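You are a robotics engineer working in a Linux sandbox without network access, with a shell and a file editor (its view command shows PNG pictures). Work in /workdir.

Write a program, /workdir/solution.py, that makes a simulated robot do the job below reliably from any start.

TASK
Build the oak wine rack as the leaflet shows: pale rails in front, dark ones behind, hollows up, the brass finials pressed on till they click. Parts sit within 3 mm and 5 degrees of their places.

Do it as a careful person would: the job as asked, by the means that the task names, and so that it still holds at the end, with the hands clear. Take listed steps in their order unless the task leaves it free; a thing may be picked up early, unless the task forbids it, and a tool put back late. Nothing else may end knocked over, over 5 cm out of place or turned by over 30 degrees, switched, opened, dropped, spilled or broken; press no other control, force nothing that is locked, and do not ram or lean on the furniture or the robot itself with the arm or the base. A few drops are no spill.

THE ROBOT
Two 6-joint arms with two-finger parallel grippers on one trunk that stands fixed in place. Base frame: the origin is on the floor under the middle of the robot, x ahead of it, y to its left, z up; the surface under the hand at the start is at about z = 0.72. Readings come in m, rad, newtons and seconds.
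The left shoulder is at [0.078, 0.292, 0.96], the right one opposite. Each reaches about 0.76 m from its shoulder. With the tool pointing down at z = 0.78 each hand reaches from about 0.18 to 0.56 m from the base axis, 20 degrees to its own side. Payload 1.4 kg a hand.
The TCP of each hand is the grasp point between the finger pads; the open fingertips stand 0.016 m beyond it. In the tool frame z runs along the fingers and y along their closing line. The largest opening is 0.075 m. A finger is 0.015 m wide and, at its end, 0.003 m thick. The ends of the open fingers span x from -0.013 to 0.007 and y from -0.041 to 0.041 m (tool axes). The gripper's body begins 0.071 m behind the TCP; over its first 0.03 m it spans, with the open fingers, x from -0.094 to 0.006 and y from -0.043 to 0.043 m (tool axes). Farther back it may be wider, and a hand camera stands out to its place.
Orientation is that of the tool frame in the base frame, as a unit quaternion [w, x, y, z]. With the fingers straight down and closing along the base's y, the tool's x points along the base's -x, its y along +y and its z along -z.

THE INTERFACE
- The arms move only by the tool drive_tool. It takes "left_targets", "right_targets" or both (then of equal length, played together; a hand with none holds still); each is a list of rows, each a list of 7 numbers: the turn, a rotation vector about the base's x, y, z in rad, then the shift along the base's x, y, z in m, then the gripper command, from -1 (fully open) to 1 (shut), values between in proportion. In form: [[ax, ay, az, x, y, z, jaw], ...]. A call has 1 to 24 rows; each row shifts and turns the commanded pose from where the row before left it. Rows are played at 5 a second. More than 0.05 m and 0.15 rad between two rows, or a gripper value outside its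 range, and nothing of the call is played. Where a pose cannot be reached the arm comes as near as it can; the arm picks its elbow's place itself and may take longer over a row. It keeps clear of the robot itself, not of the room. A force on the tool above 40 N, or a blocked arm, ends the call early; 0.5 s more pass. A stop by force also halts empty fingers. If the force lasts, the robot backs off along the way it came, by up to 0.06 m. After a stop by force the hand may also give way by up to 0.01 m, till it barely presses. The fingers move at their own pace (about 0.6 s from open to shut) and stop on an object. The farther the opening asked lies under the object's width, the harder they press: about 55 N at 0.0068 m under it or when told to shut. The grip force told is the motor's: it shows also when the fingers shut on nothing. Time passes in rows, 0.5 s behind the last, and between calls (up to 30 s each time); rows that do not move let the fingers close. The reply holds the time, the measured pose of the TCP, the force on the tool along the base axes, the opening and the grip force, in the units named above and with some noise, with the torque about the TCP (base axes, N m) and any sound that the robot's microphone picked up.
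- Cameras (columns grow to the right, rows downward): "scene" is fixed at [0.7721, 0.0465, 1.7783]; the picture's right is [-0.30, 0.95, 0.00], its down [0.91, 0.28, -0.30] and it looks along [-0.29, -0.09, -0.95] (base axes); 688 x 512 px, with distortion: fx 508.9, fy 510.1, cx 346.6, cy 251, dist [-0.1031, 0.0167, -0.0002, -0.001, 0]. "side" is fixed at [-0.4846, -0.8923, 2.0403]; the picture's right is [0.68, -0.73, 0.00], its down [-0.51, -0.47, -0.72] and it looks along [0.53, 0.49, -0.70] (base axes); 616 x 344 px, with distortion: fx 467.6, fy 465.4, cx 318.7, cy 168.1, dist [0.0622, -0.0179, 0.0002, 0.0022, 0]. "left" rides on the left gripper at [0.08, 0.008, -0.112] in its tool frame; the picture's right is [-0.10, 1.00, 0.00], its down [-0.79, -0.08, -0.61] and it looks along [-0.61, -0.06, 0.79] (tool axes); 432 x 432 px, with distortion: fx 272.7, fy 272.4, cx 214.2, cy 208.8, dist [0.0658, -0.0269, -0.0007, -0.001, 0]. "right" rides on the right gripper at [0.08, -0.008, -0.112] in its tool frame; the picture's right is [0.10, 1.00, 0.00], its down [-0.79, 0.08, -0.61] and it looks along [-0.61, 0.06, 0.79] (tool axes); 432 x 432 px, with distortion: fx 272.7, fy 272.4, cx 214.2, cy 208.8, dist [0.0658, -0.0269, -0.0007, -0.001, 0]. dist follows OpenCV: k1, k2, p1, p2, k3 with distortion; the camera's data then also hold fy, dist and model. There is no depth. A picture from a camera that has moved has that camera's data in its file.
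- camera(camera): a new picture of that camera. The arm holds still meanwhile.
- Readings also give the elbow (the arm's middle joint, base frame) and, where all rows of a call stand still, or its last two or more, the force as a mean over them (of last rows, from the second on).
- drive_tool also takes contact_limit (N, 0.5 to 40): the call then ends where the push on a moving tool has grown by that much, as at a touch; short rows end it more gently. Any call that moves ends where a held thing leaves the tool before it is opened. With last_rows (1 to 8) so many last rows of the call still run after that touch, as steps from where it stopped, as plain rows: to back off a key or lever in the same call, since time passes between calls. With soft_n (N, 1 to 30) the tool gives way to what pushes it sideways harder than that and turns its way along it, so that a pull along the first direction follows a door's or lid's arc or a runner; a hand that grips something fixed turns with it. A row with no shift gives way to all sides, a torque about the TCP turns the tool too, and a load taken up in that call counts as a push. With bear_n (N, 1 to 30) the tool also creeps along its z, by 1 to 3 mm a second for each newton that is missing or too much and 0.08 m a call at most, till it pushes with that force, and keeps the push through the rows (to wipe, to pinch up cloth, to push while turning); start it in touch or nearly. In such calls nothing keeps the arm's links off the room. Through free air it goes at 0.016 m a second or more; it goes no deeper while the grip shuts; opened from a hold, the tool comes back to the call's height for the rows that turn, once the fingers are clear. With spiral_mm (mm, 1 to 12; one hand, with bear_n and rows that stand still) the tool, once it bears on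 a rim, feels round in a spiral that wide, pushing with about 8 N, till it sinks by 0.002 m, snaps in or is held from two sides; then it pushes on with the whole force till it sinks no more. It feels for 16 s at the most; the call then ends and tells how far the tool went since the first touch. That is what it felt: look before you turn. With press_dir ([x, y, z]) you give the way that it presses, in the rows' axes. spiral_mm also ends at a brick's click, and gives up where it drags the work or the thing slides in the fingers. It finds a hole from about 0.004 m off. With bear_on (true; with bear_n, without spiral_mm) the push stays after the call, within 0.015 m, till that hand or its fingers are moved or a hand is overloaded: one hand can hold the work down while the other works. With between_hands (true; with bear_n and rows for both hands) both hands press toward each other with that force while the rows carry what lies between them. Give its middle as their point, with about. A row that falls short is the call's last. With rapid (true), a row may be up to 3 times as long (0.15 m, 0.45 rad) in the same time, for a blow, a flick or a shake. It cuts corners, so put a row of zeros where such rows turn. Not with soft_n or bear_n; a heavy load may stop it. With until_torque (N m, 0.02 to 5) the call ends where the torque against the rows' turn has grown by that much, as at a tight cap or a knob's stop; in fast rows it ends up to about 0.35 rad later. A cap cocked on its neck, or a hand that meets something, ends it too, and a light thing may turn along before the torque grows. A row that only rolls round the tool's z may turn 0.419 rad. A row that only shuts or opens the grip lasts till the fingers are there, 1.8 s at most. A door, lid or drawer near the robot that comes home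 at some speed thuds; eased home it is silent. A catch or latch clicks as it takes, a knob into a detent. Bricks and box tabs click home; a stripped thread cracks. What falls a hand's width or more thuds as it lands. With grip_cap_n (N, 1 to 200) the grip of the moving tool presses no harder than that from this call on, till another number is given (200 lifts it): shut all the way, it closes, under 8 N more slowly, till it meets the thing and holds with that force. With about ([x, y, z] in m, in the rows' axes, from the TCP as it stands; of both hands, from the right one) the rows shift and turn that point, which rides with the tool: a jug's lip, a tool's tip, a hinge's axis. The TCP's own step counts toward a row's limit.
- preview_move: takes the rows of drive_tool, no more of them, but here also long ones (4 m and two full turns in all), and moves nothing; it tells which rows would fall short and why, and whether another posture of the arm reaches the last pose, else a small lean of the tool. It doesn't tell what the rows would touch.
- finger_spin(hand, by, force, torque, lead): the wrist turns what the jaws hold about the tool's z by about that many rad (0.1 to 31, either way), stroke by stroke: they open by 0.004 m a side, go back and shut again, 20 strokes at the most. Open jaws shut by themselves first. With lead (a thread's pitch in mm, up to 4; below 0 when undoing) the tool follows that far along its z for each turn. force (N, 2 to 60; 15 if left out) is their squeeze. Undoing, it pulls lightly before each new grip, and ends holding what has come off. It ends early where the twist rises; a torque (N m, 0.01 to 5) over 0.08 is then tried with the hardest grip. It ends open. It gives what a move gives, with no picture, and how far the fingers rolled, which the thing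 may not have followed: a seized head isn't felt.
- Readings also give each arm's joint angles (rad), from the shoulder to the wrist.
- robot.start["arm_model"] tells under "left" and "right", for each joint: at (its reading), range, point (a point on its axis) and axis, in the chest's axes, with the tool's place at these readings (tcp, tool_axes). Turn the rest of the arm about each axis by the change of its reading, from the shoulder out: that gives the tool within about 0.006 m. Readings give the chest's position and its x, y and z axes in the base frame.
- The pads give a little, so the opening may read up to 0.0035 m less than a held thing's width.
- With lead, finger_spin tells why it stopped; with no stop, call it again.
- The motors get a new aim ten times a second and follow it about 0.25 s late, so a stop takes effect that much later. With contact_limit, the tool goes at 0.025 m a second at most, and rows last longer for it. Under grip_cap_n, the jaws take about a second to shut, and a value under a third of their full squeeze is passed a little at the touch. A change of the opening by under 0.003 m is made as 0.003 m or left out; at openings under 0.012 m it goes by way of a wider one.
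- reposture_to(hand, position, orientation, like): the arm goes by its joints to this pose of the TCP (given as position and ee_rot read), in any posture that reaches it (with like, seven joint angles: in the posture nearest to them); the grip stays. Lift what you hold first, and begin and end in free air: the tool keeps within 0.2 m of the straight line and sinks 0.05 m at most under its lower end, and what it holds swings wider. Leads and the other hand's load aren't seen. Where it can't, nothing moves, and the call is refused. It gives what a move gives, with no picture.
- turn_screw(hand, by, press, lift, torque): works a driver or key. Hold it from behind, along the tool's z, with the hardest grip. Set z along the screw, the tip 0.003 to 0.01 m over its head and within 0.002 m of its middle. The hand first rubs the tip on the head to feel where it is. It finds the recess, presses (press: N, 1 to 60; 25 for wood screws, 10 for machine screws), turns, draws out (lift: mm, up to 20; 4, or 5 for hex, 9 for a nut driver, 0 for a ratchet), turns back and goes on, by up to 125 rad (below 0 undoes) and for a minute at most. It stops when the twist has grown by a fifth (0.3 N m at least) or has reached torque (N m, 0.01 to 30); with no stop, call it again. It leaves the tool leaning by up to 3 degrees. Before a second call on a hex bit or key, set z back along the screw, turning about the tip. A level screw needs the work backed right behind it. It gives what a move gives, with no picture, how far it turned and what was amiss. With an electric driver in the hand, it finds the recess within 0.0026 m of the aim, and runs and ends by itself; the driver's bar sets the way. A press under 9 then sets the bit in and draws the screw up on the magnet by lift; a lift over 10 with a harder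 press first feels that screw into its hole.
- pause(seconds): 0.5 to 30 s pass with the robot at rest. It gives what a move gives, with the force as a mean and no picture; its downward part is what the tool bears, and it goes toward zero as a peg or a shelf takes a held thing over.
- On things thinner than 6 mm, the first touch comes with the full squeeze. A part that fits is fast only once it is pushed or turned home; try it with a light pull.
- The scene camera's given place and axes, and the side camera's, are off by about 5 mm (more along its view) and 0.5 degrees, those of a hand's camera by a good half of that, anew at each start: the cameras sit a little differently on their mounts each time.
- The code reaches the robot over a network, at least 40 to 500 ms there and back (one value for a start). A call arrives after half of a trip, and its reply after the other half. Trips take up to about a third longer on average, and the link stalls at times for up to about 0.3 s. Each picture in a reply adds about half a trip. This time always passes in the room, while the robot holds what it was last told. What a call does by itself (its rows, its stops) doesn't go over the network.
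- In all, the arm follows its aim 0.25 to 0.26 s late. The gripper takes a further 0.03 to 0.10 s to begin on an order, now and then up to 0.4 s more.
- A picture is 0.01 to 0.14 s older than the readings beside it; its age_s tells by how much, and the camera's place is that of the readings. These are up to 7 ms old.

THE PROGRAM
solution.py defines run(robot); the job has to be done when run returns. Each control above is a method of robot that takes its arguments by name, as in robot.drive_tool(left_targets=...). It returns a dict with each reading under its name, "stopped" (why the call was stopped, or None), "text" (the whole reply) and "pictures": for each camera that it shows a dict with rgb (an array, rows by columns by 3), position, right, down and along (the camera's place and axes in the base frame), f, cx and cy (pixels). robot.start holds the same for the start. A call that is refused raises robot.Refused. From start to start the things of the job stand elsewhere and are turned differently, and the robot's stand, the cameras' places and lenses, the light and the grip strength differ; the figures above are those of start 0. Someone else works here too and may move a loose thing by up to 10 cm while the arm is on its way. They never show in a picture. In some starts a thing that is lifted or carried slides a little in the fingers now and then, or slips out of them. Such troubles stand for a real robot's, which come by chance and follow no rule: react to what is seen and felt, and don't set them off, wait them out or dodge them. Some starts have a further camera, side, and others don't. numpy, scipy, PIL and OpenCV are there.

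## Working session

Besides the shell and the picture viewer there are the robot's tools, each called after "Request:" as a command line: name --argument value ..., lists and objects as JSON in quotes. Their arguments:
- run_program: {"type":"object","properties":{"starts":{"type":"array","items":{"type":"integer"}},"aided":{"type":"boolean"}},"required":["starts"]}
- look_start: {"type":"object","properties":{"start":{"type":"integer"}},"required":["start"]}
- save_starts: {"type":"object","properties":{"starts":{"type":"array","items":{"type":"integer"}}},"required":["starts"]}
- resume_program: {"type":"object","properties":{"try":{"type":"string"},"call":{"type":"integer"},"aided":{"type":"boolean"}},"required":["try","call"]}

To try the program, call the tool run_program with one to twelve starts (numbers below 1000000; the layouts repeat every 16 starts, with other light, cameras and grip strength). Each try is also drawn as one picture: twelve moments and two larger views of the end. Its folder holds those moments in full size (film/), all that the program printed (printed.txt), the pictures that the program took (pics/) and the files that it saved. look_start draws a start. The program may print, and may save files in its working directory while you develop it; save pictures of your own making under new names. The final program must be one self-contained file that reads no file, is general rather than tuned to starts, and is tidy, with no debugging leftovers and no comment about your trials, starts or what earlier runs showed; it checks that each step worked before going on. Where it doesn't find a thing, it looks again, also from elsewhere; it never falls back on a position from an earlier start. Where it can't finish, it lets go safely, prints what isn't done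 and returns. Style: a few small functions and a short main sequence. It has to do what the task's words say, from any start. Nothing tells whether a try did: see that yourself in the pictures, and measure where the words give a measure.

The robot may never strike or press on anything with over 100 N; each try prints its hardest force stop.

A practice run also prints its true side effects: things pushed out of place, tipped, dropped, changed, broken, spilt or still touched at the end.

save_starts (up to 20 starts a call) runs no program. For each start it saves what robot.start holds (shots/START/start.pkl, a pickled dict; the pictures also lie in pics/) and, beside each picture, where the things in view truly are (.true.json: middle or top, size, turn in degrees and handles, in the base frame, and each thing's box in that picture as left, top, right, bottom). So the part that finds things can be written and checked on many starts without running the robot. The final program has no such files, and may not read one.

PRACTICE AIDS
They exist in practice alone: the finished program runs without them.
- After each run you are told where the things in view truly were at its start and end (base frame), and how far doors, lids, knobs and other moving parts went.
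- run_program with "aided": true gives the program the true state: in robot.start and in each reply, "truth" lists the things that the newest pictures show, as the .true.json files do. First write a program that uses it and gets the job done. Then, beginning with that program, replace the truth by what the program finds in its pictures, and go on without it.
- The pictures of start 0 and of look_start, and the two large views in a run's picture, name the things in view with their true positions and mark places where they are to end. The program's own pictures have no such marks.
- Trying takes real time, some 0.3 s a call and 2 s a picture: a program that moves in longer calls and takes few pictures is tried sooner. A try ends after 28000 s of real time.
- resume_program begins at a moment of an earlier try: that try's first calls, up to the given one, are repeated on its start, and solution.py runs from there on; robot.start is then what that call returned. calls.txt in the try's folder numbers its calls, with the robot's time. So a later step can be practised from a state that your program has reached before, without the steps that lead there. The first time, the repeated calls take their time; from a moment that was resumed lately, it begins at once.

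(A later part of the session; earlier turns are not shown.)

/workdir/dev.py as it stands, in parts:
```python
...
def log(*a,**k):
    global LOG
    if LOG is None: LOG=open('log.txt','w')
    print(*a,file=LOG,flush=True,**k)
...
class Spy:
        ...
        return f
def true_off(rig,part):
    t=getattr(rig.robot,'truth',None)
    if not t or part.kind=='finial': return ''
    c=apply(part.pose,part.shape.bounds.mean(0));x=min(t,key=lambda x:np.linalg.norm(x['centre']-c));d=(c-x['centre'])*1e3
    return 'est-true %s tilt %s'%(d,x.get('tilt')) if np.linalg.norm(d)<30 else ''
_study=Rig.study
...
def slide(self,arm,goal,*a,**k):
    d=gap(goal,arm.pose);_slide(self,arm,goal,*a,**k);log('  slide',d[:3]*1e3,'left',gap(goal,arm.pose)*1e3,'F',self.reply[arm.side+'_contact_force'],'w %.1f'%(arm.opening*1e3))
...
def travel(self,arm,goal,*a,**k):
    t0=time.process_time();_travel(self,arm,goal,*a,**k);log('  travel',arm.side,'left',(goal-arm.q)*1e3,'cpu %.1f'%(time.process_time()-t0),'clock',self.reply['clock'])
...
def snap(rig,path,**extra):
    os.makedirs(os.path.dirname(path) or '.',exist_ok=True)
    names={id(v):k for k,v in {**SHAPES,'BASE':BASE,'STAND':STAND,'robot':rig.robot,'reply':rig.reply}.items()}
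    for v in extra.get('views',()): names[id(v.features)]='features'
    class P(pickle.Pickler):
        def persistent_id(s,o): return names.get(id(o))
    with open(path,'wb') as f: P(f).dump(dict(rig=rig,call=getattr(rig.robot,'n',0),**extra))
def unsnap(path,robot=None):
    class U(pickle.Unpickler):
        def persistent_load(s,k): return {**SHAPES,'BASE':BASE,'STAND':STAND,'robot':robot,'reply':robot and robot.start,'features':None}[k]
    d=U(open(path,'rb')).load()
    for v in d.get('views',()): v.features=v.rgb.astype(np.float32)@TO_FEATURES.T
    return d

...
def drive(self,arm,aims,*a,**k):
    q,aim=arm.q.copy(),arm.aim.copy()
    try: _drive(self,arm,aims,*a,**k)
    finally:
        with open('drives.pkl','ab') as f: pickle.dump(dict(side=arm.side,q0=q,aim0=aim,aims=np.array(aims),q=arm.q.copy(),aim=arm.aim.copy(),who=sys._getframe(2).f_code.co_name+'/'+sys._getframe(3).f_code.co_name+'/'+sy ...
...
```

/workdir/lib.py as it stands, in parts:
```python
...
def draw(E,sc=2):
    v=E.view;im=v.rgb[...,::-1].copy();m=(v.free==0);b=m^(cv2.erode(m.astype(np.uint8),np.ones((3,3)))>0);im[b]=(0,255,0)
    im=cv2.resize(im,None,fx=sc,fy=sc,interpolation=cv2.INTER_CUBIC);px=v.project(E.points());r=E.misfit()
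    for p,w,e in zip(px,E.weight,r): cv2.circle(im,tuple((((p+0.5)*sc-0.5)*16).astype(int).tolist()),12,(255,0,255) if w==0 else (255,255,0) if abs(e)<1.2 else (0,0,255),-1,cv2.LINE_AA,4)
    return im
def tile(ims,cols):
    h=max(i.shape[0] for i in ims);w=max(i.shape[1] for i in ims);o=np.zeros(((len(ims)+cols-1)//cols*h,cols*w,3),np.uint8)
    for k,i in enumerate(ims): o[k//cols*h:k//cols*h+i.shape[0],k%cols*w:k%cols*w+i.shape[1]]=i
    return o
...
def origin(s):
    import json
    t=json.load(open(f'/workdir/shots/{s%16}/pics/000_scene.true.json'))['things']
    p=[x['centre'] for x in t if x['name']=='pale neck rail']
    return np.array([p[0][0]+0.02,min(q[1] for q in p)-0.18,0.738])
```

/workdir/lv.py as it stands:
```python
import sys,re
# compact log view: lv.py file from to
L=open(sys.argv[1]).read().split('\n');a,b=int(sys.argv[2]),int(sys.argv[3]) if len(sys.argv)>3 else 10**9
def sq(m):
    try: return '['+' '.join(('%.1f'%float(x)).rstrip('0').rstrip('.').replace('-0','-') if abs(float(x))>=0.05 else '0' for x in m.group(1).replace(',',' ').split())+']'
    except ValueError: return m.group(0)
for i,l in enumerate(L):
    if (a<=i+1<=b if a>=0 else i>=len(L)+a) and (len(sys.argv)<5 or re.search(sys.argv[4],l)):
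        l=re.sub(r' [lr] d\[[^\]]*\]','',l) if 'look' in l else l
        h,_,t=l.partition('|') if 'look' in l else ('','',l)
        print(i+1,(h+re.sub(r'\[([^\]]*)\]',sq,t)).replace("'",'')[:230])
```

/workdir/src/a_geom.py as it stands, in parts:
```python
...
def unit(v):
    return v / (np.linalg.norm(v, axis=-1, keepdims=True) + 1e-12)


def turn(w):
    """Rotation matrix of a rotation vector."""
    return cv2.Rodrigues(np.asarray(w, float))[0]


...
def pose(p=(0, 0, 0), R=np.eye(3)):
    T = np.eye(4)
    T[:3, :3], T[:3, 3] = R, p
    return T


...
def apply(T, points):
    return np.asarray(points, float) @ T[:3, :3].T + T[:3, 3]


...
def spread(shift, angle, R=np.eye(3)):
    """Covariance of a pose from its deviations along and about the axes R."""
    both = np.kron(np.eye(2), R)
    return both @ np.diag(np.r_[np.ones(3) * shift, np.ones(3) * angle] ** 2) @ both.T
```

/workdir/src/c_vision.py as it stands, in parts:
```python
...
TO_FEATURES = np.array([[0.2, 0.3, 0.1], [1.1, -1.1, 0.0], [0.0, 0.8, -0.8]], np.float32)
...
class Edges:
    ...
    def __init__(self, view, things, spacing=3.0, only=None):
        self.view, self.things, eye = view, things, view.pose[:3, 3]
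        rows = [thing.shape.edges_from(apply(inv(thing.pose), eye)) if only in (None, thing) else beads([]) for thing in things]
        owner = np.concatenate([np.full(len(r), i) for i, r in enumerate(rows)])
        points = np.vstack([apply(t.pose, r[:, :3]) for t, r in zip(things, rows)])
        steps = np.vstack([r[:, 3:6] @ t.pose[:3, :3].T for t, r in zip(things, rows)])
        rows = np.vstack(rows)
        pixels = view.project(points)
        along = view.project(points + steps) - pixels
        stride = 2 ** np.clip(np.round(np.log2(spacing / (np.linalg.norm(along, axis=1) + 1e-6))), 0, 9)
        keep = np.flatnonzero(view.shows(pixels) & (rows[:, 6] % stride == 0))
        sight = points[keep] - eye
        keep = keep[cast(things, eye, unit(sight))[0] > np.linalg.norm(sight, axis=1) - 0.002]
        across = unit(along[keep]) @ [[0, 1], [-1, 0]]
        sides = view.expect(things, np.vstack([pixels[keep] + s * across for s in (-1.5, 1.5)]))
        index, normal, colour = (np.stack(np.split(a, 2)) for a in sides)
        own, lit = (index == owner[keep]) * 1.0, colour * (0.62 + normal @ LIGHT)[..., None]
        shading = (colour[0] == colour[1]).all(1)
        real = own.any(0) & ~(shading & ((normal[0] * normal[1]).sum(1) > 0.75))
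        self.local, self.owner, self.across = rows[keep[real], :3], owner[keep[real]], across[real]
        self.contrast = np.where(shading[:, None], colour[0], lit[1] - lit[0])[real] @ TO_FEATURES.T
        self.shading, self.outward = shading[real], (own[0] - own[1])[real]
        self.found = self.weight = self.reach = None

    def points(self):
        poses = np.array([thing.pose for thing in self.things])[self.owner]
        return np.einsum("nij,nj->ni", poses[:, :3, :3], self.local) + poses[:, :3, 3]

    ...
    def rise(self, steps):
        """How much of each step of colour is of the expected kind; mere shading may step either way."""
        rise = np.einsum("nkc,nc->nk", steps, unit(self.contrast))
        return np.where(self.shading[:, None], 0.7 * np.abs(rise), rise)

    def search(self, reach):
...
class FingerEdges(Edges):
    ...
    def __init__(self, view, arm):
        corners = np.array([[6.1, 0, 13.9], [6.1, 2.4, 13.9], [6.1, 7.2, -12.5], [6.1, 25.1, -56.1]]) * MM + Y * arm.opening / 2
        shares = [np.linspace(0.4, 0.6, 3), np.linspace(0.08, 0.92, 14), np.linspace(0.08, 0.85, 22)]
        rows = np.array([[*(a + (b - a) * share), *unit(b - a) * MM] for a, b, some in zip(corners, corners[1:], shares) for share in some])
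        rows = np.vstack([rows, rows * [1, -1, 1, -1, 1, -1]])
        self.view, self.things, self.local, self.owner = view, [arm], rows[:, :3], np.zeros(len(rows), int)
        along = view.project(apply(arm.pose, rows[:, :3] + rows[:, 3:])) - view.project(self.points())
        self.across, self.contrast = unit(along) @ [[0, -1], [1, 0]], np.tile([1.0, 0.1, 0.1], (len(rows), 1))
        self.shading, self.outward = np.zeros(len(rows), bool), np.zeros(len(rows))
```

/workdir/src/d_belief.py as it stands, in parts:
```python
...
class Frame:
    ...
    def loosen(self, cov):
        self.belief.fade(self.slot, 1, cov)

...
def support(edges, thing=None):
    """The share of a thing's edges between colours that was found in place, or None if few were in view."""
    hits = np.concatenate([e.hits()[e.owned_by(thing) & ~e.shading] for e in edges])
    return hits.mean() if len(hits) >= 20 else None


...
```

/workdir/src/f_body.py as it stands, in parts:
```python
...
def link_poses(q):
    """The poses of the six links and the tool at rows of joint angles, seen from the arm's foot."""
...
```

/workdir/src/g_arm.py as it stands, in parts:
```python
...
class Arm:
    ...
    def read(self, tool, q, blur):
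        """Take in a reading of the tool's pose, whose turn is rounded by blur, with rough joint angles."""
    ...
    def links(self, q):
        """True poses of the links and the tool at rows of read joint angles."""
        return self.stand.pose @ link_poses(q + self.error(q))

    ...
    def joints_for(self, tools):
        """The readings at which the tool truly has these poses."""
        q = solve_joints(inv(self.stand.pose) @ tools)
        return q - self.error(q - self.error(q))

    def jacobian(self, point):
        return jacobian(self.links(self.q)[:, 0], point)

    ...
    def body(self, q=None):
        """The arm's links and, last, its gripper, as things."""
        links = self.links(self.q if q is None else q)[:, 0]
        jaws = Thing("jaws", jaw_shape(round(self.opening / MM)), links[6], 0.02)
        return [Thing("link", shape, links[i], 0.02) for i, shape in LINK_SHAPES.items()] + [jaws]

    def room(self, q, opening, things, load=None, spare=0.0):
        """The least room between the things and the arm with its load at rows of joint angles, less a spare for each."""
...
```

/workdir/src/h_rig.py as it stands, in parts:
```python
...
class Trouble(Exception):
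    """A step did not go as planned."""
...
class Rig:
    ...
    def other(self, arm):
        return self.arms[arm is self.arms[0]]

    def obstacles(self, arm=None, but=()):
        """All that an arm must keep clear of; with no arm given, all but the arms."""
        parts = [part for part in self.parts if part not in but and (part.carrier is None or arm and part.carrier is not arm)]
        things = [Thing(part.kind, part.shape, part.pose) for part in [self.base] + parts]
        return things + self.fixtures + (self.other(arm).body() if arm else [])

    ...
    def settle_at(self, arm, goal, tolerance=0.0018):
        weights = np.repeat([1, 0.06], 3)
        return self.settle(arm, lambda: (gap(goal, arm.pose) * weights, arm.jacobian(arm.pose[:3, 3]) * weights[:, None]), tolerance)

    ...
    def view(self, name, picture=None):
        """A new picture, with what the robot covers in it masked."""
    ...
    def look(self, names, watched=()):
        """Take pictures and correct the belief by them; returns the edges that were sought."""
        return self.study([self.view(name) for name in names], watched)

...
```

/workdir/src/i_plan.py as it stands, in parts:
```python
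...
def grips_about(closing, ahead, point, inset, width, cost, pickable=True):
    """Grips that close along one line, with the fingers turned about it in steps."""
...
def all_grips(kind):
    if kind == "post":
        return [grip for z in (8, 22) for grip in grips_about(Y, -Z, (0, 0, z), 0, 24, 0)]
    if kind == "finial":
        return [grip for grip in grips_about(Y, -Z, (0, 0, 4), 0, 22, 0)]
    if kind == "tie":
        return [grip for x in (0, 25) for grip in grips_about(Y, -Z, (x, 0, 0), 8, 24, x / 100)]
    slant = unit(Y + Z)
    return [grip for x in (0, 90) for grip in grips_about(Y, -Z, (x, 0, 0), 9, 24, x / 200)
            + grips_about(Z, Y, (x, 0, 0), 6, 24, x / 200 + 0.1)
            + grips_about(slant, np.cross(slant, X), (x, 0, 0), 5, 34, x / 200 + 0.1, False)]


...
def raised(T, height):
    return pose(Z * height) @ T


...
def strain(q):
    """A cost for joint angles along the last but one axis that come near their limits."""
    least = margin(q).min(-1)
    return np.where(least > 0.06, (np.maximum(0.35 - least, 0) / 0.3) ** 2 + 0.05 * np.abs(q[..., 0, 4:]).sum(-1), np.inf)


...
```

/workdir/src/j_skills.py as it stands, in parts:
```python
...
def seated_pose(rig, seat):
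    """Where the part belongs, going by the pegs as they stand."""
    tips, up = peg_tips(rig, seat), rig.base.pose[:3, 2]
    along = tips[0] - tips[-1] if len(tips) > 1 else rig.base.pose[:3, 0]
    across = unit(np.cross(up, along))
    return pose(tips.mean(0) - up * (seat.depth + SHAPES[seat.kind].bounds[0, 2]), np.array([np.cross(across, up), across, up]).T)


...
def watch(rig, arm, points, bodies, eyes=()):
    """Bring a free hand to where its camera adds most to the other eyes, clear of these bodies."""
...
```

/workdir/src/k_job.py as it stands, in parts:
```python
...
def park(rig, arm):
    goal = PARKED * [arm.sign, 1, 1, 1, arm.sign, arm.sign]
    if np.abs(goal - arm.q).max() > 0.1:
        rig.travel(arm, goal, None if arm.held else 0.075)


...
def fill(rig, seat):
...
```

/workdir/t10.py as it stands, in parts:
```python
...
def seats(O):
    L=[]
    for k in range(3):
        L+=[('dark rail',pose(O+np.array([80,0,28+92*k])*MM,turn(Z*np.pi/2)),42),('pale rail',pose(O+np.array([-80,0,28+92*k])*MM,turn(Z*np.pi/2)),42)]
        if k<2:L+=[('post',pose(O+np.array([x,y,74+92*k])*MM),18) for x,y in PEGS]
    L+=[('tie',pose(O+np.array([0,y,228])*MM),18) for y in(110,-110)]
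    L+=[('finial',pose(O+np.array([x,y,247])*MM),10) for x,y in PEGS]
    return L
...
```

```bash
cd /workdir && cat > ed.py <<'E'
def sub(p,*pairs):
    s=open(p).read()
    for a,b in pairs:
        assert s.count(a)==1,(p,a,s.count(a))
        s=s.replace(a,b)
    open(p,'w').write(s)
def between(p,a,b,new):
    s=open(p).read();i=s.index(a);j=s.index(b,i) if b else len(s);open(p,'w').write(s[:i]+new+s[j:])
E
cat t13.py; python - <<'E'
from ed import *
sub('src/c_vision.py',
('''        self.local, self.owner, self.across = rows[keep[real], :3], owner[keep[real]], across[real]
        self.contrast = np.where(shading[:, None], colour[0], lit[1] - lit[0])[real] @ TO_FEATURES.T
''','''        glossy = (normal[..., 2] > 0.7) & (unit(eye - points[keep])[:, 2] < 0.7) & (colour != PALETTE["grey"]).any(-1)
        shiny = np.where(glossy[..., None], 0.4 * lit + 140, lit)
        plain = unit(np.where(shading[:, None], colour[0], lit[1] - lit[0]) @ TO_FEATURES.T) * np.where(shading, 0.7, 1)[:, None]
        glaring = np.where(glossy.any(0)[:, None], unit((shiny[1] - shiny[0]) @ TO_FEATURES.T), plain)
        self.contrasts = np.stack([plain, glaring, np.where(shading[:, None], -plain, plain)], 2)[real]
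        self.local, self.owner, self.across = rows[keep[real], :3], owner[keep[real]], across[real]
'''),
('''        """How much of each step of colour is of the expected kind; mere shading may step either way."""
        rise = np.einsum("nkc,nc->nk", steps, unit(self.contrast))
        return np.where(self.shading[:, None], 0.7 * np.abs(rise), rise)
''','''        """How much of each step of colour is of an expected kind: tops may glare, and shading steps either way."""
        return (steps @ self.contrasts).max(2)
'''),
('''self.across, self.contrast = unit(along) @ [[0, -1], [1, 0]], np.tile([1.0, 0.1, 0.1], (len(rows), 1))''','''self.across, self.contrasts = unit(along) @ [[0, -1], [1, 0]], np.tile([[1.0], [0.1], [0.1]], (len(rows), 1, 1))'''))
sub('src/i_plan.py',('return [grip for grip in grips_about(Y, -Z, (0, 0, 4), 0, 22, 0)]','return [grip for z in (3, 9) for grip in grips_about(Y, -Z, (0, 0, z), 0, 21, 0)]'),
('for x in (0, 25) for grip in grips_about(Y, -Z, (x, 0, 0), 8, 24, x / 100)','for x in (0, 25, 60) for grip in grips_about(Y, -Z, (x, 0, 0), 8, 24, x / 100)'))
sub('dev.py',("d=(c-x['centre'])*1e3\n","d=(c-x['centre'])*1e3\n"),("c=apply(part.pose,part.shape.bounds.mean(0));","c=apply(inv(rig.base.pose)@part.pose,part.shape.bounds.mean(0))+origin(START[0]);"),
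("def true_off(","START=[int((re.findall(r'start(\\d+)',os.getcwd()) or [0])[0])]\ndef true_off("))
E
cat > t13.py <<'E'
import os;os.environ['OMP_NUM_THREADS']='1'
from dev import *
import dev
run=sys.argv[1];dev.START[0]=int(re.findall(r'start(\d+)',run)[0]);ims=[]
class R: pass
for n in sys.argv[2:]:
    d=unsnap(f'{run}/s/{int(n):03d}.pkl');rig=d['rig'];rig.robot=R();rig.robot.truth=d['truth'];t0=time.time()
    E=dev._study(rig,d['views'],d['watched'])
    print(n,[None if support([e]) is None else round(float(support([e])),2) for e in E],*['| %s %s %s'%(w.kind,support(E,w) and round(support(E,w),2),true_off(rig,w)) for w in d['watched']],'%.1fs'%(time.time()-t0))
    ims+=[draw(e,1.5 if e.view.rgb.shape[1]<500 else 1) for e in E]
cv2.imwrite('v/a.jpg',tile(ims[:6],min(3,len(ims))))
E
python t13.py runs/014_start14 116 117 118 119 123 125 127 128 10 11 12 13 14 15 16 17 18 19 20; python lv.py runs/014_start14/log.txt 0 110 'look#(1[0-9]|20) '
```

```text
import sys;from dev import *
# refit snapshots offline
ims=[]
for n in sys.argv[2:]:
    d=unsnap(sys.argv[1]+'/s/%03d.pkl'%int(n));rig=d['rig'];W=d['watched'];V=d['views']
    class R: truth=d['truth']
    rig.robot=R
    for v in V:
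        v.free[:]=1;v.pose=v.camera.pose;v.hide([t for a in rig.arms for t in a.body()[-1 if v.camera is a.camera else 0:]])
    b=[w.pose for w in W];s0=[true_off(rig,w) for w in W];t0=time.time();E=rig.study(V,W)
    print(n,[round(support([e]) or -1,2) for e in E],*['%s %.2f d%s %s (was %s)'%(w.kind,support(E,w) or -1,gap(w.pose,p)*1e3,true_off(rig,w),s) for w,p,s in zip(W,b,s0)],'%.1fs'%(time.time()-t0))
    ims+=[draw(e,1.5 if e.view.rgb.shape[1]<500 else 0.94) for e in E]
cv2.imwrite('v/a.png',tile(ims[:6],min(3,len(ims))))
116 [0.74] | tie 0.82 est-true [-0.16  0.05 -0.08] tilt 0 0.4s
117 [0.78] | tie 0.71 est-true [-0.3   0.08 -0.08] tilt 0 0.3s
118 [0.8] | tie 0.78 est-true [-0.29 -0.92  0.21] tilt 0 0.3s
119 [0.77, 0.89, 0.74] | tie 0.87 est-true [-1.19 -0.19  0.23] tilt 1 0.8s
123 [0.69] | tie 0.73 est-true [-0.18 -0.25 -0.18] tilt 0 0.3s
125 [0.73] | tie 0.77 est-true [-0.26 -0.22  0.01] tilt 0 0.3s
127 [0.72] | tie 0.73 est-true [-0.23 -0.15  0.01] tilt 0 0.3s
128 [0.65] | tie 0.68 est-true [-0.35 -0.85  0.08] tilt 0 1.5s
10 [0.88] | dark rail 0.97 est-true [-0.3  -0.06 -0.03] tilt 0 0.3s
11 [0.89] | dark rail 0.98 est-true [-0.17 -0.1  -0.1 ] tilt 0 0.3s
12 [0.87] | dark rail 0.87 est-true [0.24 0.31 0.3 ] tilt 0 0.3s
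13 [0.84, 0.93, 0.83] | dark rail 0.93 est-true [-0.3  -0.04  0.81] tilt 0 0.8s
14 [0.77, 0.96] | dark rail 0.92 est-true [-0.42 -0.28  0.37] tilt 0 0.5s
15 [0.81, 0.97] | dark rail 0.93 est-true [-0.25 -0.21  0.83] tilt 0 0.6s
16 [0.81, 0.92] | dark rail 0.94 est-true [-0.22  0.68  0.18] tilt 0 0.5s
17 [0.92] | pale rail 0.98 est-true [ 0.03 -0.04  0.1 ] tilt 0 0.3s
18 [0.9] | pale rail 0.98 est-true [-0.05 -0.02  0.1 ] tilt 0 0.3s
19 [0.85] | pale rail 0.93 est-true [-0.06  0.29  0.06] tilt 0 0.3s
20 [0.81, 0.93, 0.85] | pale rail 0.95 est-true [-0.01  0.02  0.55] tilt 1 1.0s
40  look#10 [right] [0.86]  dark rail 0.93 d[-.2 -.2 -.1 0.2 -.3 1] est-true [2.1 8.5 -.1] tilt 0
42  look#11 [right] [0.86]  dark rail 0.86 d[0.1 0 -.1 0.1 -.2 -.1] est-true [2.3 8.5 -.1] tilt 0
49  look#12 [right] [0.85]  dark rail 0.86 d[0 0 -.3 5.3 -1 -5] est-true [2.7 8.9 0.2] tilt 0
53  look#13 [right, left, scene] [0.84, 0.93, 0.83]  dark rail 0.91 d[0.5 -.6 0.2 0.2 0.3 0.7] est-true [2.2 8.6 0.8] tilt 0
55  look#14 [right, left] [0.76, 0.97]  dark rail 0.9 d[-.5 -.1 -.4 -1.8 0.7 0.6] est-true [2 8.4 0.3] tilt 0
63  look#15 [right, left] [0.78, 0.96]  dark rail 0.91 d[0.3 0.1 0.4 3.3 -.2 -.5] est-true [2.2 8.4 0.9] tilt 0
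69  look#16 [right, left] [0.73, 0.92]  dark rail 0.89 d[-.2 -.3 0.1 0.2 -.3 -1.6] est-true [2.3 9.3 0.1] tilt 0
74  look#17 [left] [0.92]  pale rail 0.98 d[0.1 -.1 0 -.1 0.1 -1.2] est-true [2.6 8.6 0.1] tilt 0
76  look#18 [left] [0.9]  pale rail 0.98 d[-.1 0 0 0 -.1 0.3] est-true [2.5 8.6 0.1] tilt 0
80  look#19 [left] [0.85]  pale rail 0.93 d[1 -.6 0 -1 -4.6 1.5] est-true [2.5 8.9 0.1] tilt 0
84  look#20 [left, right, scene] [0.81, 0.87, 0.85]  pale rail 0.94 d[-.8 0 0.1 -.9 1.2 -.7] est-true [2.5 8.7 0.6] tilt 1
```

```bash
cd /workdir && cat >> src/j_skills.py <<'E'


def fingertip(tool):
    """The lowest point on the end of the shut fingers, in the tool's frame."""
    return np.array([np.clip(-40 * tool[2, 0], -6.5, 6.5), 0, 16]) * MM


def pressing_hold(rig, point):
    """The arm and tool pose whose shut fingertips bear on a point from above with the least give in the joints."""
    tools = [pose(R=turn(Z * yaw * DEG) @ turn(-Y * pitch * DEG) @ turn(X * lean * DEG) @ DOWN)
             for yaw, pitch, lean in itertools.product(range(-180, 180, 15), range(-10, 70, 5), (-15, 0, 15))]
    tools = np.array([pose(point - apply(tool, fingertip(tool))) @ tool for tool in tools])
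    options = []
    for arm in rig.arms:
        q = arm.joints_for(np.stack([tools, raised(tools, 0.03)], 1))
        for k in np.flatnonzero(strain(q) < np.inf):
            give = jacobian(arm.links(q[k, 0])[:, 0], point)[2] / STIFFNESS
            options.append((60 * np.linalg.norm(give) + 0.5 * strain(q[k]) + 0.5 * (1 + tools[k, 2, 2]), k, arm, q[k]))
    for _, k, arm, q in sorted(options, key=lambda option: option[0]):
        if arm.room(arm.joints_for(raised(tools[k], 0.012)), 0, rig.obstacles()) > 0.007:
            return arm, tools[k]
    raise Trouble("no hand can press there")
E
cat > solution.py <<'E'
import sys;sys.path.insert(0,'/workdir')
from dev import *
import dev
def run(robot):
    spy=Spy(robot);d=unsnap('/workdir/runs/014_start14/call590.pkl',spy);rig=d['rig'];spy.n=590;dev.START[0]=14
    try:
        for i in (18,16):
            seat=rig.seats[i];fill(rig,seat);part=seat.part
            top=apply(part.pose,Z*0.0133);arm,tool=pressing_hold(rig,top)
            log('- press',arm.side,tool[:3,2],arm.joints_for(tool),'call',spy.n);snap(rig,'call%d.pkl'%spy.n)
            park(rig,rig.other(arm));rig.travel(arm,arm.joints_for(raised(tool,0.025)),0.0)
            cams=[arm.side]+watch(rig,rig.other(arm),top+np.outer([0,-0.02],Z),arm.body(arm.joints_for(tool)),[arm.camera.pose])
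            part.loosen(spread([0,0,3*MM],0));rig.look(cams,[part]);log('   height',gap(part.pose,seated_pose(rig,seat))[:3]*1e3)
            tool=pose(apply(part.pose,Z*0.0133)-top)@tool
            rig.slide(arm,raised(tool,0.003));rig.settle_at(arm,raised(tool,0.003));rig.slide(arm,raised(tool,-0.002),0.02,free=False)
            log('- touching call',spy.n);snap(rig,'call%d.pkl'%spy.n)
            for F in (4,8,12,16,20,24,28,32,36):
                arm.push=-Z*F
                try: rig.drive(arm,[arm.aim],rest=3)
                except Trouble as t: log('trouble',t);break
                r=rig.reply;log('  push',F,'tip',(apply(arm.pose,fingertip(tool))-apply(seated_pose(rig,seat),Z*0.0133))*1e3,'F',r[arm.side+'_contact_force'],'cmd-q',(arm.command-arm.q)*1e3,'tcp err %.3f'%np.linalg.norm(gap(link_poses(arm.command)[6,0],link_poses(arm.q)[6,0])[:3]),[k for k in r if not re.match('left|right|chest|truth|pict|text|clock|stopped',k)])
                if 'click' in r['text']: break
            arm.push=0*Z;rig.drive(arm,[arm.aim])
            rig.slide(arm,raised(arm.pose,0.025));part.loosen(spread([0,0,3*MM],0));rig.look(cams,[part]);log('   height',gap(part.pose,seated_pose(rig,seat))[:3]*1e3)
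    except (Exception,SystemExit):
        import traceback;log(traceback.format_exc())
    log('END call',rig.robot.n);snap(rig,'call%d.pkl'%rig.robot.n)
E
cp solution.py exp_press.py; tail -3 runs/014_start14/calls.txt | cut -c1-150
```

```text
588 1184.0 s camera
589 1190.3 s drive_tool
590 1195.1 s drive_tool
```

Request:
resume_program --try "014_start14" --call 590 --aided true

```text
start 14: the program ran to its end; ended at 1398 s after 98 calls; force stops 0; side effects: none; picture: runs/015_start14/film.png
truly, at the start (base frame, m): pale neck rail middle [0.4, 0.19, 0.75], turned 0.0 degrees; dark bottle rail middle [0.4, -0.17, 0.75], turned 0.0 degrees; turned post middle [0.5, 0.362, 0.793], turned -90.0 degrees; turned post middle [0.438, 0.362, 0.793], turned -90.0 degrees; turned post middle [0.376, 0.362, 0.793], turned -90.0 degrees; turned post middle [0.314, 0.362, 0.793], turned -90.0 degrees; pale neck rail middle [0.4, 0.246, 0.75], turned 0.0 degrees; dark bottle rail middle [0.4, -0.226, 0.75], turned 0.0 degrees; turned post middle [0.5, -0.342, 0.793], turned -90.0 degrees; turned post middle [0.438, -0.342, 0.793], turned -90.0 degrees; turned post middle [0.376, -0.342, 0.793], turned -90.0 degrees; turned post middle [0.314, -0.342, 0.793], turned -90.0 degrees; pale neck rail middle [0.4, 0.302, 0.75], turned 0.0 degrees; dark bottle rail middle [0.4, -0.282, 0.75], turned 0.0 degrees; side tie middle [0.257, 0.12, 0.751], turned 0.0 degrees; side tie middle [0.257, -0.1, 0.751], turned 0.0 degrees
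truly, at the end (base frame, m): pale neck rail middle [0.34, 0.01, 0.766], turned -90.0 degrees; dark bottle rail middle [0.499, 0.01, 0.95], turned 90.0 degrees; turned post middle [0.34, 0.12, 0.925], turned -133.0 degrees; turned post middle [0.499, 0.12, 0.925], turned -135.0 degrees; turned post middle [0.34, 0.12, 0.833], turned -135.0 degrees; turned post middle [0.5, 0.12, 0.833], turned -120.0 degrees; pale neck rail middle [0.34, 0.01, 0.858], turned -90.0 degrees; dark bottle rail middle [0.5, 0.009, 0.766], turned 90.0 degrees; turned post middle [0.34, -0.099, 0.925], turned -58.0 degrees; turned post middle [0.5, -0.1, 0.925], turned -45.0 degrees; turned post middle [0.34, -0.1, 0.833], turned -46.0 degrees; turned post middle [0.5, -0.1, 0.833], turned -45.0 degrees; pale neck rail middle [0.339, 0.01, 0.95], turned -90.0 degrees; dark bottle rail middle [0.5, 0.01, 0.858], turned 90.0 degrees; side tie middle [0.42, 0.12, 0.966], turned 90.0 degrees; side tie middle [0.42, -0.099, 0.966], turned 90.0 degrees
```

```bash
cd /workdir; python lv.py $(ls -d runs/015*)/log.txt 0 200 | grep -v "step want"
```

```text
1 == seat 18 finial [2] call 590 clock 1195.1 07:57:42
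2 - pick [-183 300 15] tilt0 yaw2 r p[0 0 9] z[-.7 0 -.7] y[0 -1 0] c0.12 s0
3   travel right left [0.4 -2.5 -6.3 -.9 -1.3 -4.5] cpu 1.1 clock 1211.6
4  look#1 [right] [0.68]  finial 0.64 d[0.3 -.1 0 0 0 1.5] 
5   slide [0.7 22.1 -14.9] left [-.8 0.1 -.1 -.8 -1.8 3.9] F [-.7 -2.4 0.3] w 40.9
6  look#2 [right] [0.7]  finial 0.7 d[0.1 0.1 0 -.1 -.1 0.2] 
7   slide [1.7 12.6 -12.6] left [0.5 0.5 0.3 -4.1 1.7 0.5] F [0.1 -2.5 0.2] w 40.9
8   settle [0.5 0.5 0.3 -.2 0.1 0] -> [0.5 0.5 0.3 -.2 0.1 0]
9   slide [0 0 40] left [1.1 1.9 5.7 8.2 -1.7 -.3] F [0.4 0.1 -1.7] w 20.1
10  look#3 [right] [0.82]  finial 0.82 d[0.7 -.1 -.4 0.8 0.1 0] 
11 - place r p[1 0 9] z[-.7 0 -.7] y[0 -1 0] c0.08 s0 call 600
12   travel right left [-2.4 -3.5 -12.2 -4.2 -.2 -2.9] cpu 0.7 clock 1230.8
13   travel left left [0.3 13.8 2.8 -1.9 0.3 -3.8] cpu 0.0 clock 1236.8
14  look#4 [right, left] [0.82, 0.77]  finial 0.76 d[-.6 0.1 0 -.5 -4.1 3] 
15   slide [3.7 0.6 -9] left [1.4 1.6 3.3 13.5 -2.2 -1] F [0 1.4 0.6] w 20.1
16  look#5 [right, left] [0.86, 0.78]  finial 0.71 d[-.9 0.5 -.5 1.9 -.6 2.6] 
21   settle [1.9 1.5 0.7 0.5 -.1] -> [-.4 -.1 0 0 0.2]
22  look#6 [right, left] [0.85, 0.77]  finial 0.79 d[0.2 -.2 0 0.6 -1.1 -.7] 
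24   slide [-.9 -.9 -2.5] left [-.4 -.6 -1.4 -3.4 1.1 2.2] F [1.2 2.3 0.9] w 20.1
25   slide [-30.5 -8.1 32.1] left [-1.4 1.1 -.4 -5.3 -2 3.6] F [0.3 -1 0.2] w 41.3
26  look#7 [right, left] [0.85, 0.79]  finial 0.78 d[0.4 0.4 0.7 -.1 0.3 0] 
27 - press left [0.3 -.2 -.9] [-.6 0.1 0 1.1 0.1 0] call 620
28   travel right left [6.6 6.9 -1.7 -6.9 -2.1 1.1] cpu 0.0 clock 1263.6
29   travel left left [0.5 -4.4 -.1 -3.4 1 2.1] cpu 0.0 clock 1268.3
30   travel right left [0.3 -11.2 2.4 2.1 -5.4 -2.8] cpu 0.0 clock 1274.7
31  look#8 [left, right] [0.8, 0.88]  finial 0.78 d[-.2 0 0.5 -.4 0.3 0] 
32    height [0.2 0.4 1.3]
33   slide [0.3 1.2 -20.4] left [0.7 -.2 -2.4 -1.3 1.3 -1.3] F [1.2 -1 1.1] w 0.0
35   settle [0.7 -.2 -2.4 -.1 0.1 -.1] -> [0.3 0 -.4 -.1 0.1 0]
36   slide [0.3 0 -5.4] left [-.3 0.4 -3.4 4.9 11.1 -.4] F [0.7 -1.4 1.9] w 0.0
37 - touching call 628
38   push 4 tip [0.2 0.4 1.8] F [0.1 -.4 5.4] cmd-q [2.2 13.9 23.9 10.2 -4.7 7.3] tcp err 0.014 []
39   push 8 tip [0 0.4 1.6] F [0.3 -.1 7.5] cmd-q [2.6 28.3 37.8 27 -2.5 5.9] tcp err 0.025 []
40   push 12 tip [-.4 0.6 1] F [1 -.4 11] cmd-q [1.9 42.9 50.4 45.2 -3 5.7] tcp err 0.035 []
41   push 16 tip [-1.3 0.9 -.3] F [0.7 -.4 14.5] cmd-q [1.1 60.8 60 65.6 -1.5 3.6] tcp err 0.046 []
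42    TEXT heard: snap
43   push 20 tip [-1.8 1.1 -1.1] F [0.4 -.5 18.1] cmd-q [1.2 72.5 73.8 78.5 -1.3 3.2] tcp err 0.055 [heard]
44   push 24 tip [-3.5 1.9 -2.8] F [-.3 -.4 20.9] cmd-q [1.7 88.1 83.2 96.2 0 3.8] tcp err 0.064 []
45   push 28 tip [-4.2 2.1 -6.7] F [-.2 -.7 23.9] cmd-q [-.5 93.6 94.8 112.7 1 3.7] tcp err 0.071 []
46   push 32 tip [-4.8 2.5 -7.5] F [0.5 -.6 26.3] cmd-q [0.8 107.8 108.3 128.8 0.8 1.6] tcp err 0.081 []
47   push 36 tip [-5.8 2.4 -7.9] F [0.7 -1 31.4] cmd-q [1.9 123.3 121.7 145.2 2.3 3.5] tcp err 0.090 []
48   slide [0 0 25] left [-.4 0.7 0.5 -.2 -.3 0.1] F [-1.1 -.1 -1.3] w 0.0
49  look#9 [left, right] [0.8, 0.89]  finial 0.81 d[-.3 -.1 -1.2 -.4 0.3 0] 
50    height [-.1 0.3 0.1]
51 == seat 16 finial [0] call 641 clock 1299.9 08:01:22
52   travel right left [1.6 11.5 -5.3 0.3 -1.7 -3.1] cpu 0.0 clock 1313.2
53 - pick [-183 245 15] tilt0 yaw7 l p[0 0 9] z[0.5 0 -.9] y[0 1 0] c0.42 s0
54   travel left left [3.4 -.7 -7.3 -3.2 2.2 8] cpu 0.3 clock 1318.8
55  look#10 [left] [0.83]  finial 0.86 d[0.1 -.1 0 -.1 0 -4.7] 
56   slide [5.2 -12 -22.1] left [2.6 -.9 0.5 2.6 -10.1 -1.6] F [-.8 1.2 1] w 40.9
57  look#11 [left] [0.83]  finial 0.93 d[0.1 -.1 0 -.1 0.2 -.5] 
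58   slide [4.2 -10 -14.9] left [2.5 0.9 -.7 0.8 -7 3.5] F [-.7 0.5 0.6] w 40.9
61   settle [2.5 0.9 -.7 0.1 -.4 0.2] -> [-.9 0.3 1.1 -.2 0.2 -.2]
62   slide [0 0 40] left [0.4 0 -2.3 -.3 3.2 0.4] F [0.6 0.3 -1.7] w 20.5
63  look#12 [left] [0.8]  finial 0.81 d[0.2 0.2 0.4 -3 0.3 2.3] 
64 - place l p[-1 0 7] z[0.5 0 -.9] y[0 1 0] c0.06 s0 call 653
65   travel left left [-1.4 -2.7 2.1 -9.2 7.2 1] cpu 0.1 clock 1339.9
66   travel right left [1 -9.1 4.8 0 -2.7 -1.7] cpu 0.0 clock 1346.0
67  look#13 [left, right] [0.87, 0.86]  finial 0.69 d[0.1 -.7 0.3 0.3 -4 -1.1] 
68   slide [1.2 -1.2 -12.4] left [-.2 0.1 -.2 -3.8 -8.4 0.6] F [2.5 -1.4 0.4] w 20.5
69  look#14 [left, right] [0.84, 0.85]  finial 0.76 d[0 0.1 -1.1 1.1 2.5 -.1] 
71   slide [-3.3 1.2 -1.6] left [-1 0.5 -1.5 -1.2 5.8 1] F [2.5 -1.5 1.8] w 20.5
72   slide [-21.5 5.7 39.1] left [0.1 -.9 -2.2 0.3 -.7 3.7] F [0.4 0.2 -2.1] w 40.6
73  look#15 [left, right] [0.82, 0.85]  finial 0.71 d[0.5 -.1 0.9 0.1 -.1 0] 
74 - press left [0.5 0 -.9] [-.5 0.5 -.5 1.1 0.2 -.4] call 667
75   travel right left [0.3 9.7 -7.4 -.1 -.1 0.9] cpu 0.0 clock 1365.2
76   travel left left [0.6 -9.5 21.5 -16.2 -2.3 -2.4] cpu 0.0 clock 1367.3
77   travel right left [-2.2 -5.1 -.8 -3.3 3.6 -2.2] cpu 0.0 clock 1372.7
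78  look#16 [left, right] [0.91, 0.96]  finial 0.76 d[0 0 0.6 -.2 0 0] 
79    height [0.5 -.1 1.6]
80   slide [-.2 0.2 -23.2] left [0.1 0 -1.3 -1.6 1.6 -.5] F [1.5 -.9 1] w 0.0
81   settle [0.1 0 -1.3 -.1 0.1 0] -> [0.1 0 -1.3 -.1 0.1 0]
82   slide [0.1 0 -6.3] left [0.3 -.1 -3.3 1.7 7.6 -1.2] F [2.5 -.4 1.8] w 0.0
83 - touching call 674
84   push 4 tip [0.1 0 2.4] F [0.8 -.9 4.8] cmd-q [1.7 9.3 31.2 17.3 -15.7 -3.8] tcp err 0.018 []
85   push 8 tip [-.6 -.1 1.2] F [0.7 0.2 7.9] cmd-q [-.7 32.1 43.8 49.5 -16.1 -3.5] tcp err 0.037 []
86   push 12 tip [-1.9 -.3 -.7] F [-.2 0.5 9.8] cmd-q [1.9 55.3 54.1 80.6 -21 -3.2] tcp err 0.054 []
87    TEXT heard: snap
88   push 16 tip [-4.4 0.6 -2.8] F [-.2 1.1 11.5] cmd-q [1.3 77.3 65.4 103.5 -25.8 -3.1] tcp err 0.069 [heard]
89   push 20 tip [-5.7 0.7 -4.1] F [1.1 -.2 17.4] cmd-q [1.9 101.8 75.5 138.2 -31 -2.3] tcp err 0.086 []
90   push 24 tip [-7.3 0.7 -6.6] F [0.9 -.1 20.9] cmd-q [2.3 122.8 83.7 168 -35.7 -2.9] tcp err 0.099 []
91   push 28 tip [-7.3 0.6 -10.1] F [-.5 -.4 22] cmd-q [1.2 137.4 98.9 199.5 -41.4 -2.3] tcp err 0.113 []
92   push 32 tip [-8 0.6 -12.2] F [-.3 -.1 25.9] cmd-q [-.2 156 114.3 230 -46.1 -1.9] tcp err 0.128 []
93    STOP drive_tool stopped in row 4 (left hand): the arm was blocked (hand on something outside); the commanded pose is now the measured one
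94    TEXT stops so far: 1
95    TEXT stopped in row 4 (left hand): the arm was blocked (hand on something outside); the commanded pose is now the measured one
96    TEXT stops so far: 1
97 trouble stopped in row 4 (left hand): the arm was blocked (hand on something outside); the commanded pose is now the measured one
98    TEXT stops so far: 1
99    TEXT stops so far: 1
100   slide [0 0 25] left [0.1 0.2 1.1 1.4 2.9 0] F [-3.2 1.8 -2.4] w 0.0
101  look#17 [left, right] [0.91, 0.96]  finial 0.87 d[-.2 0.1 -1.5 0.1 0 0] 
102    height [0.4 0 0.1]
103 END call 688
104 
```

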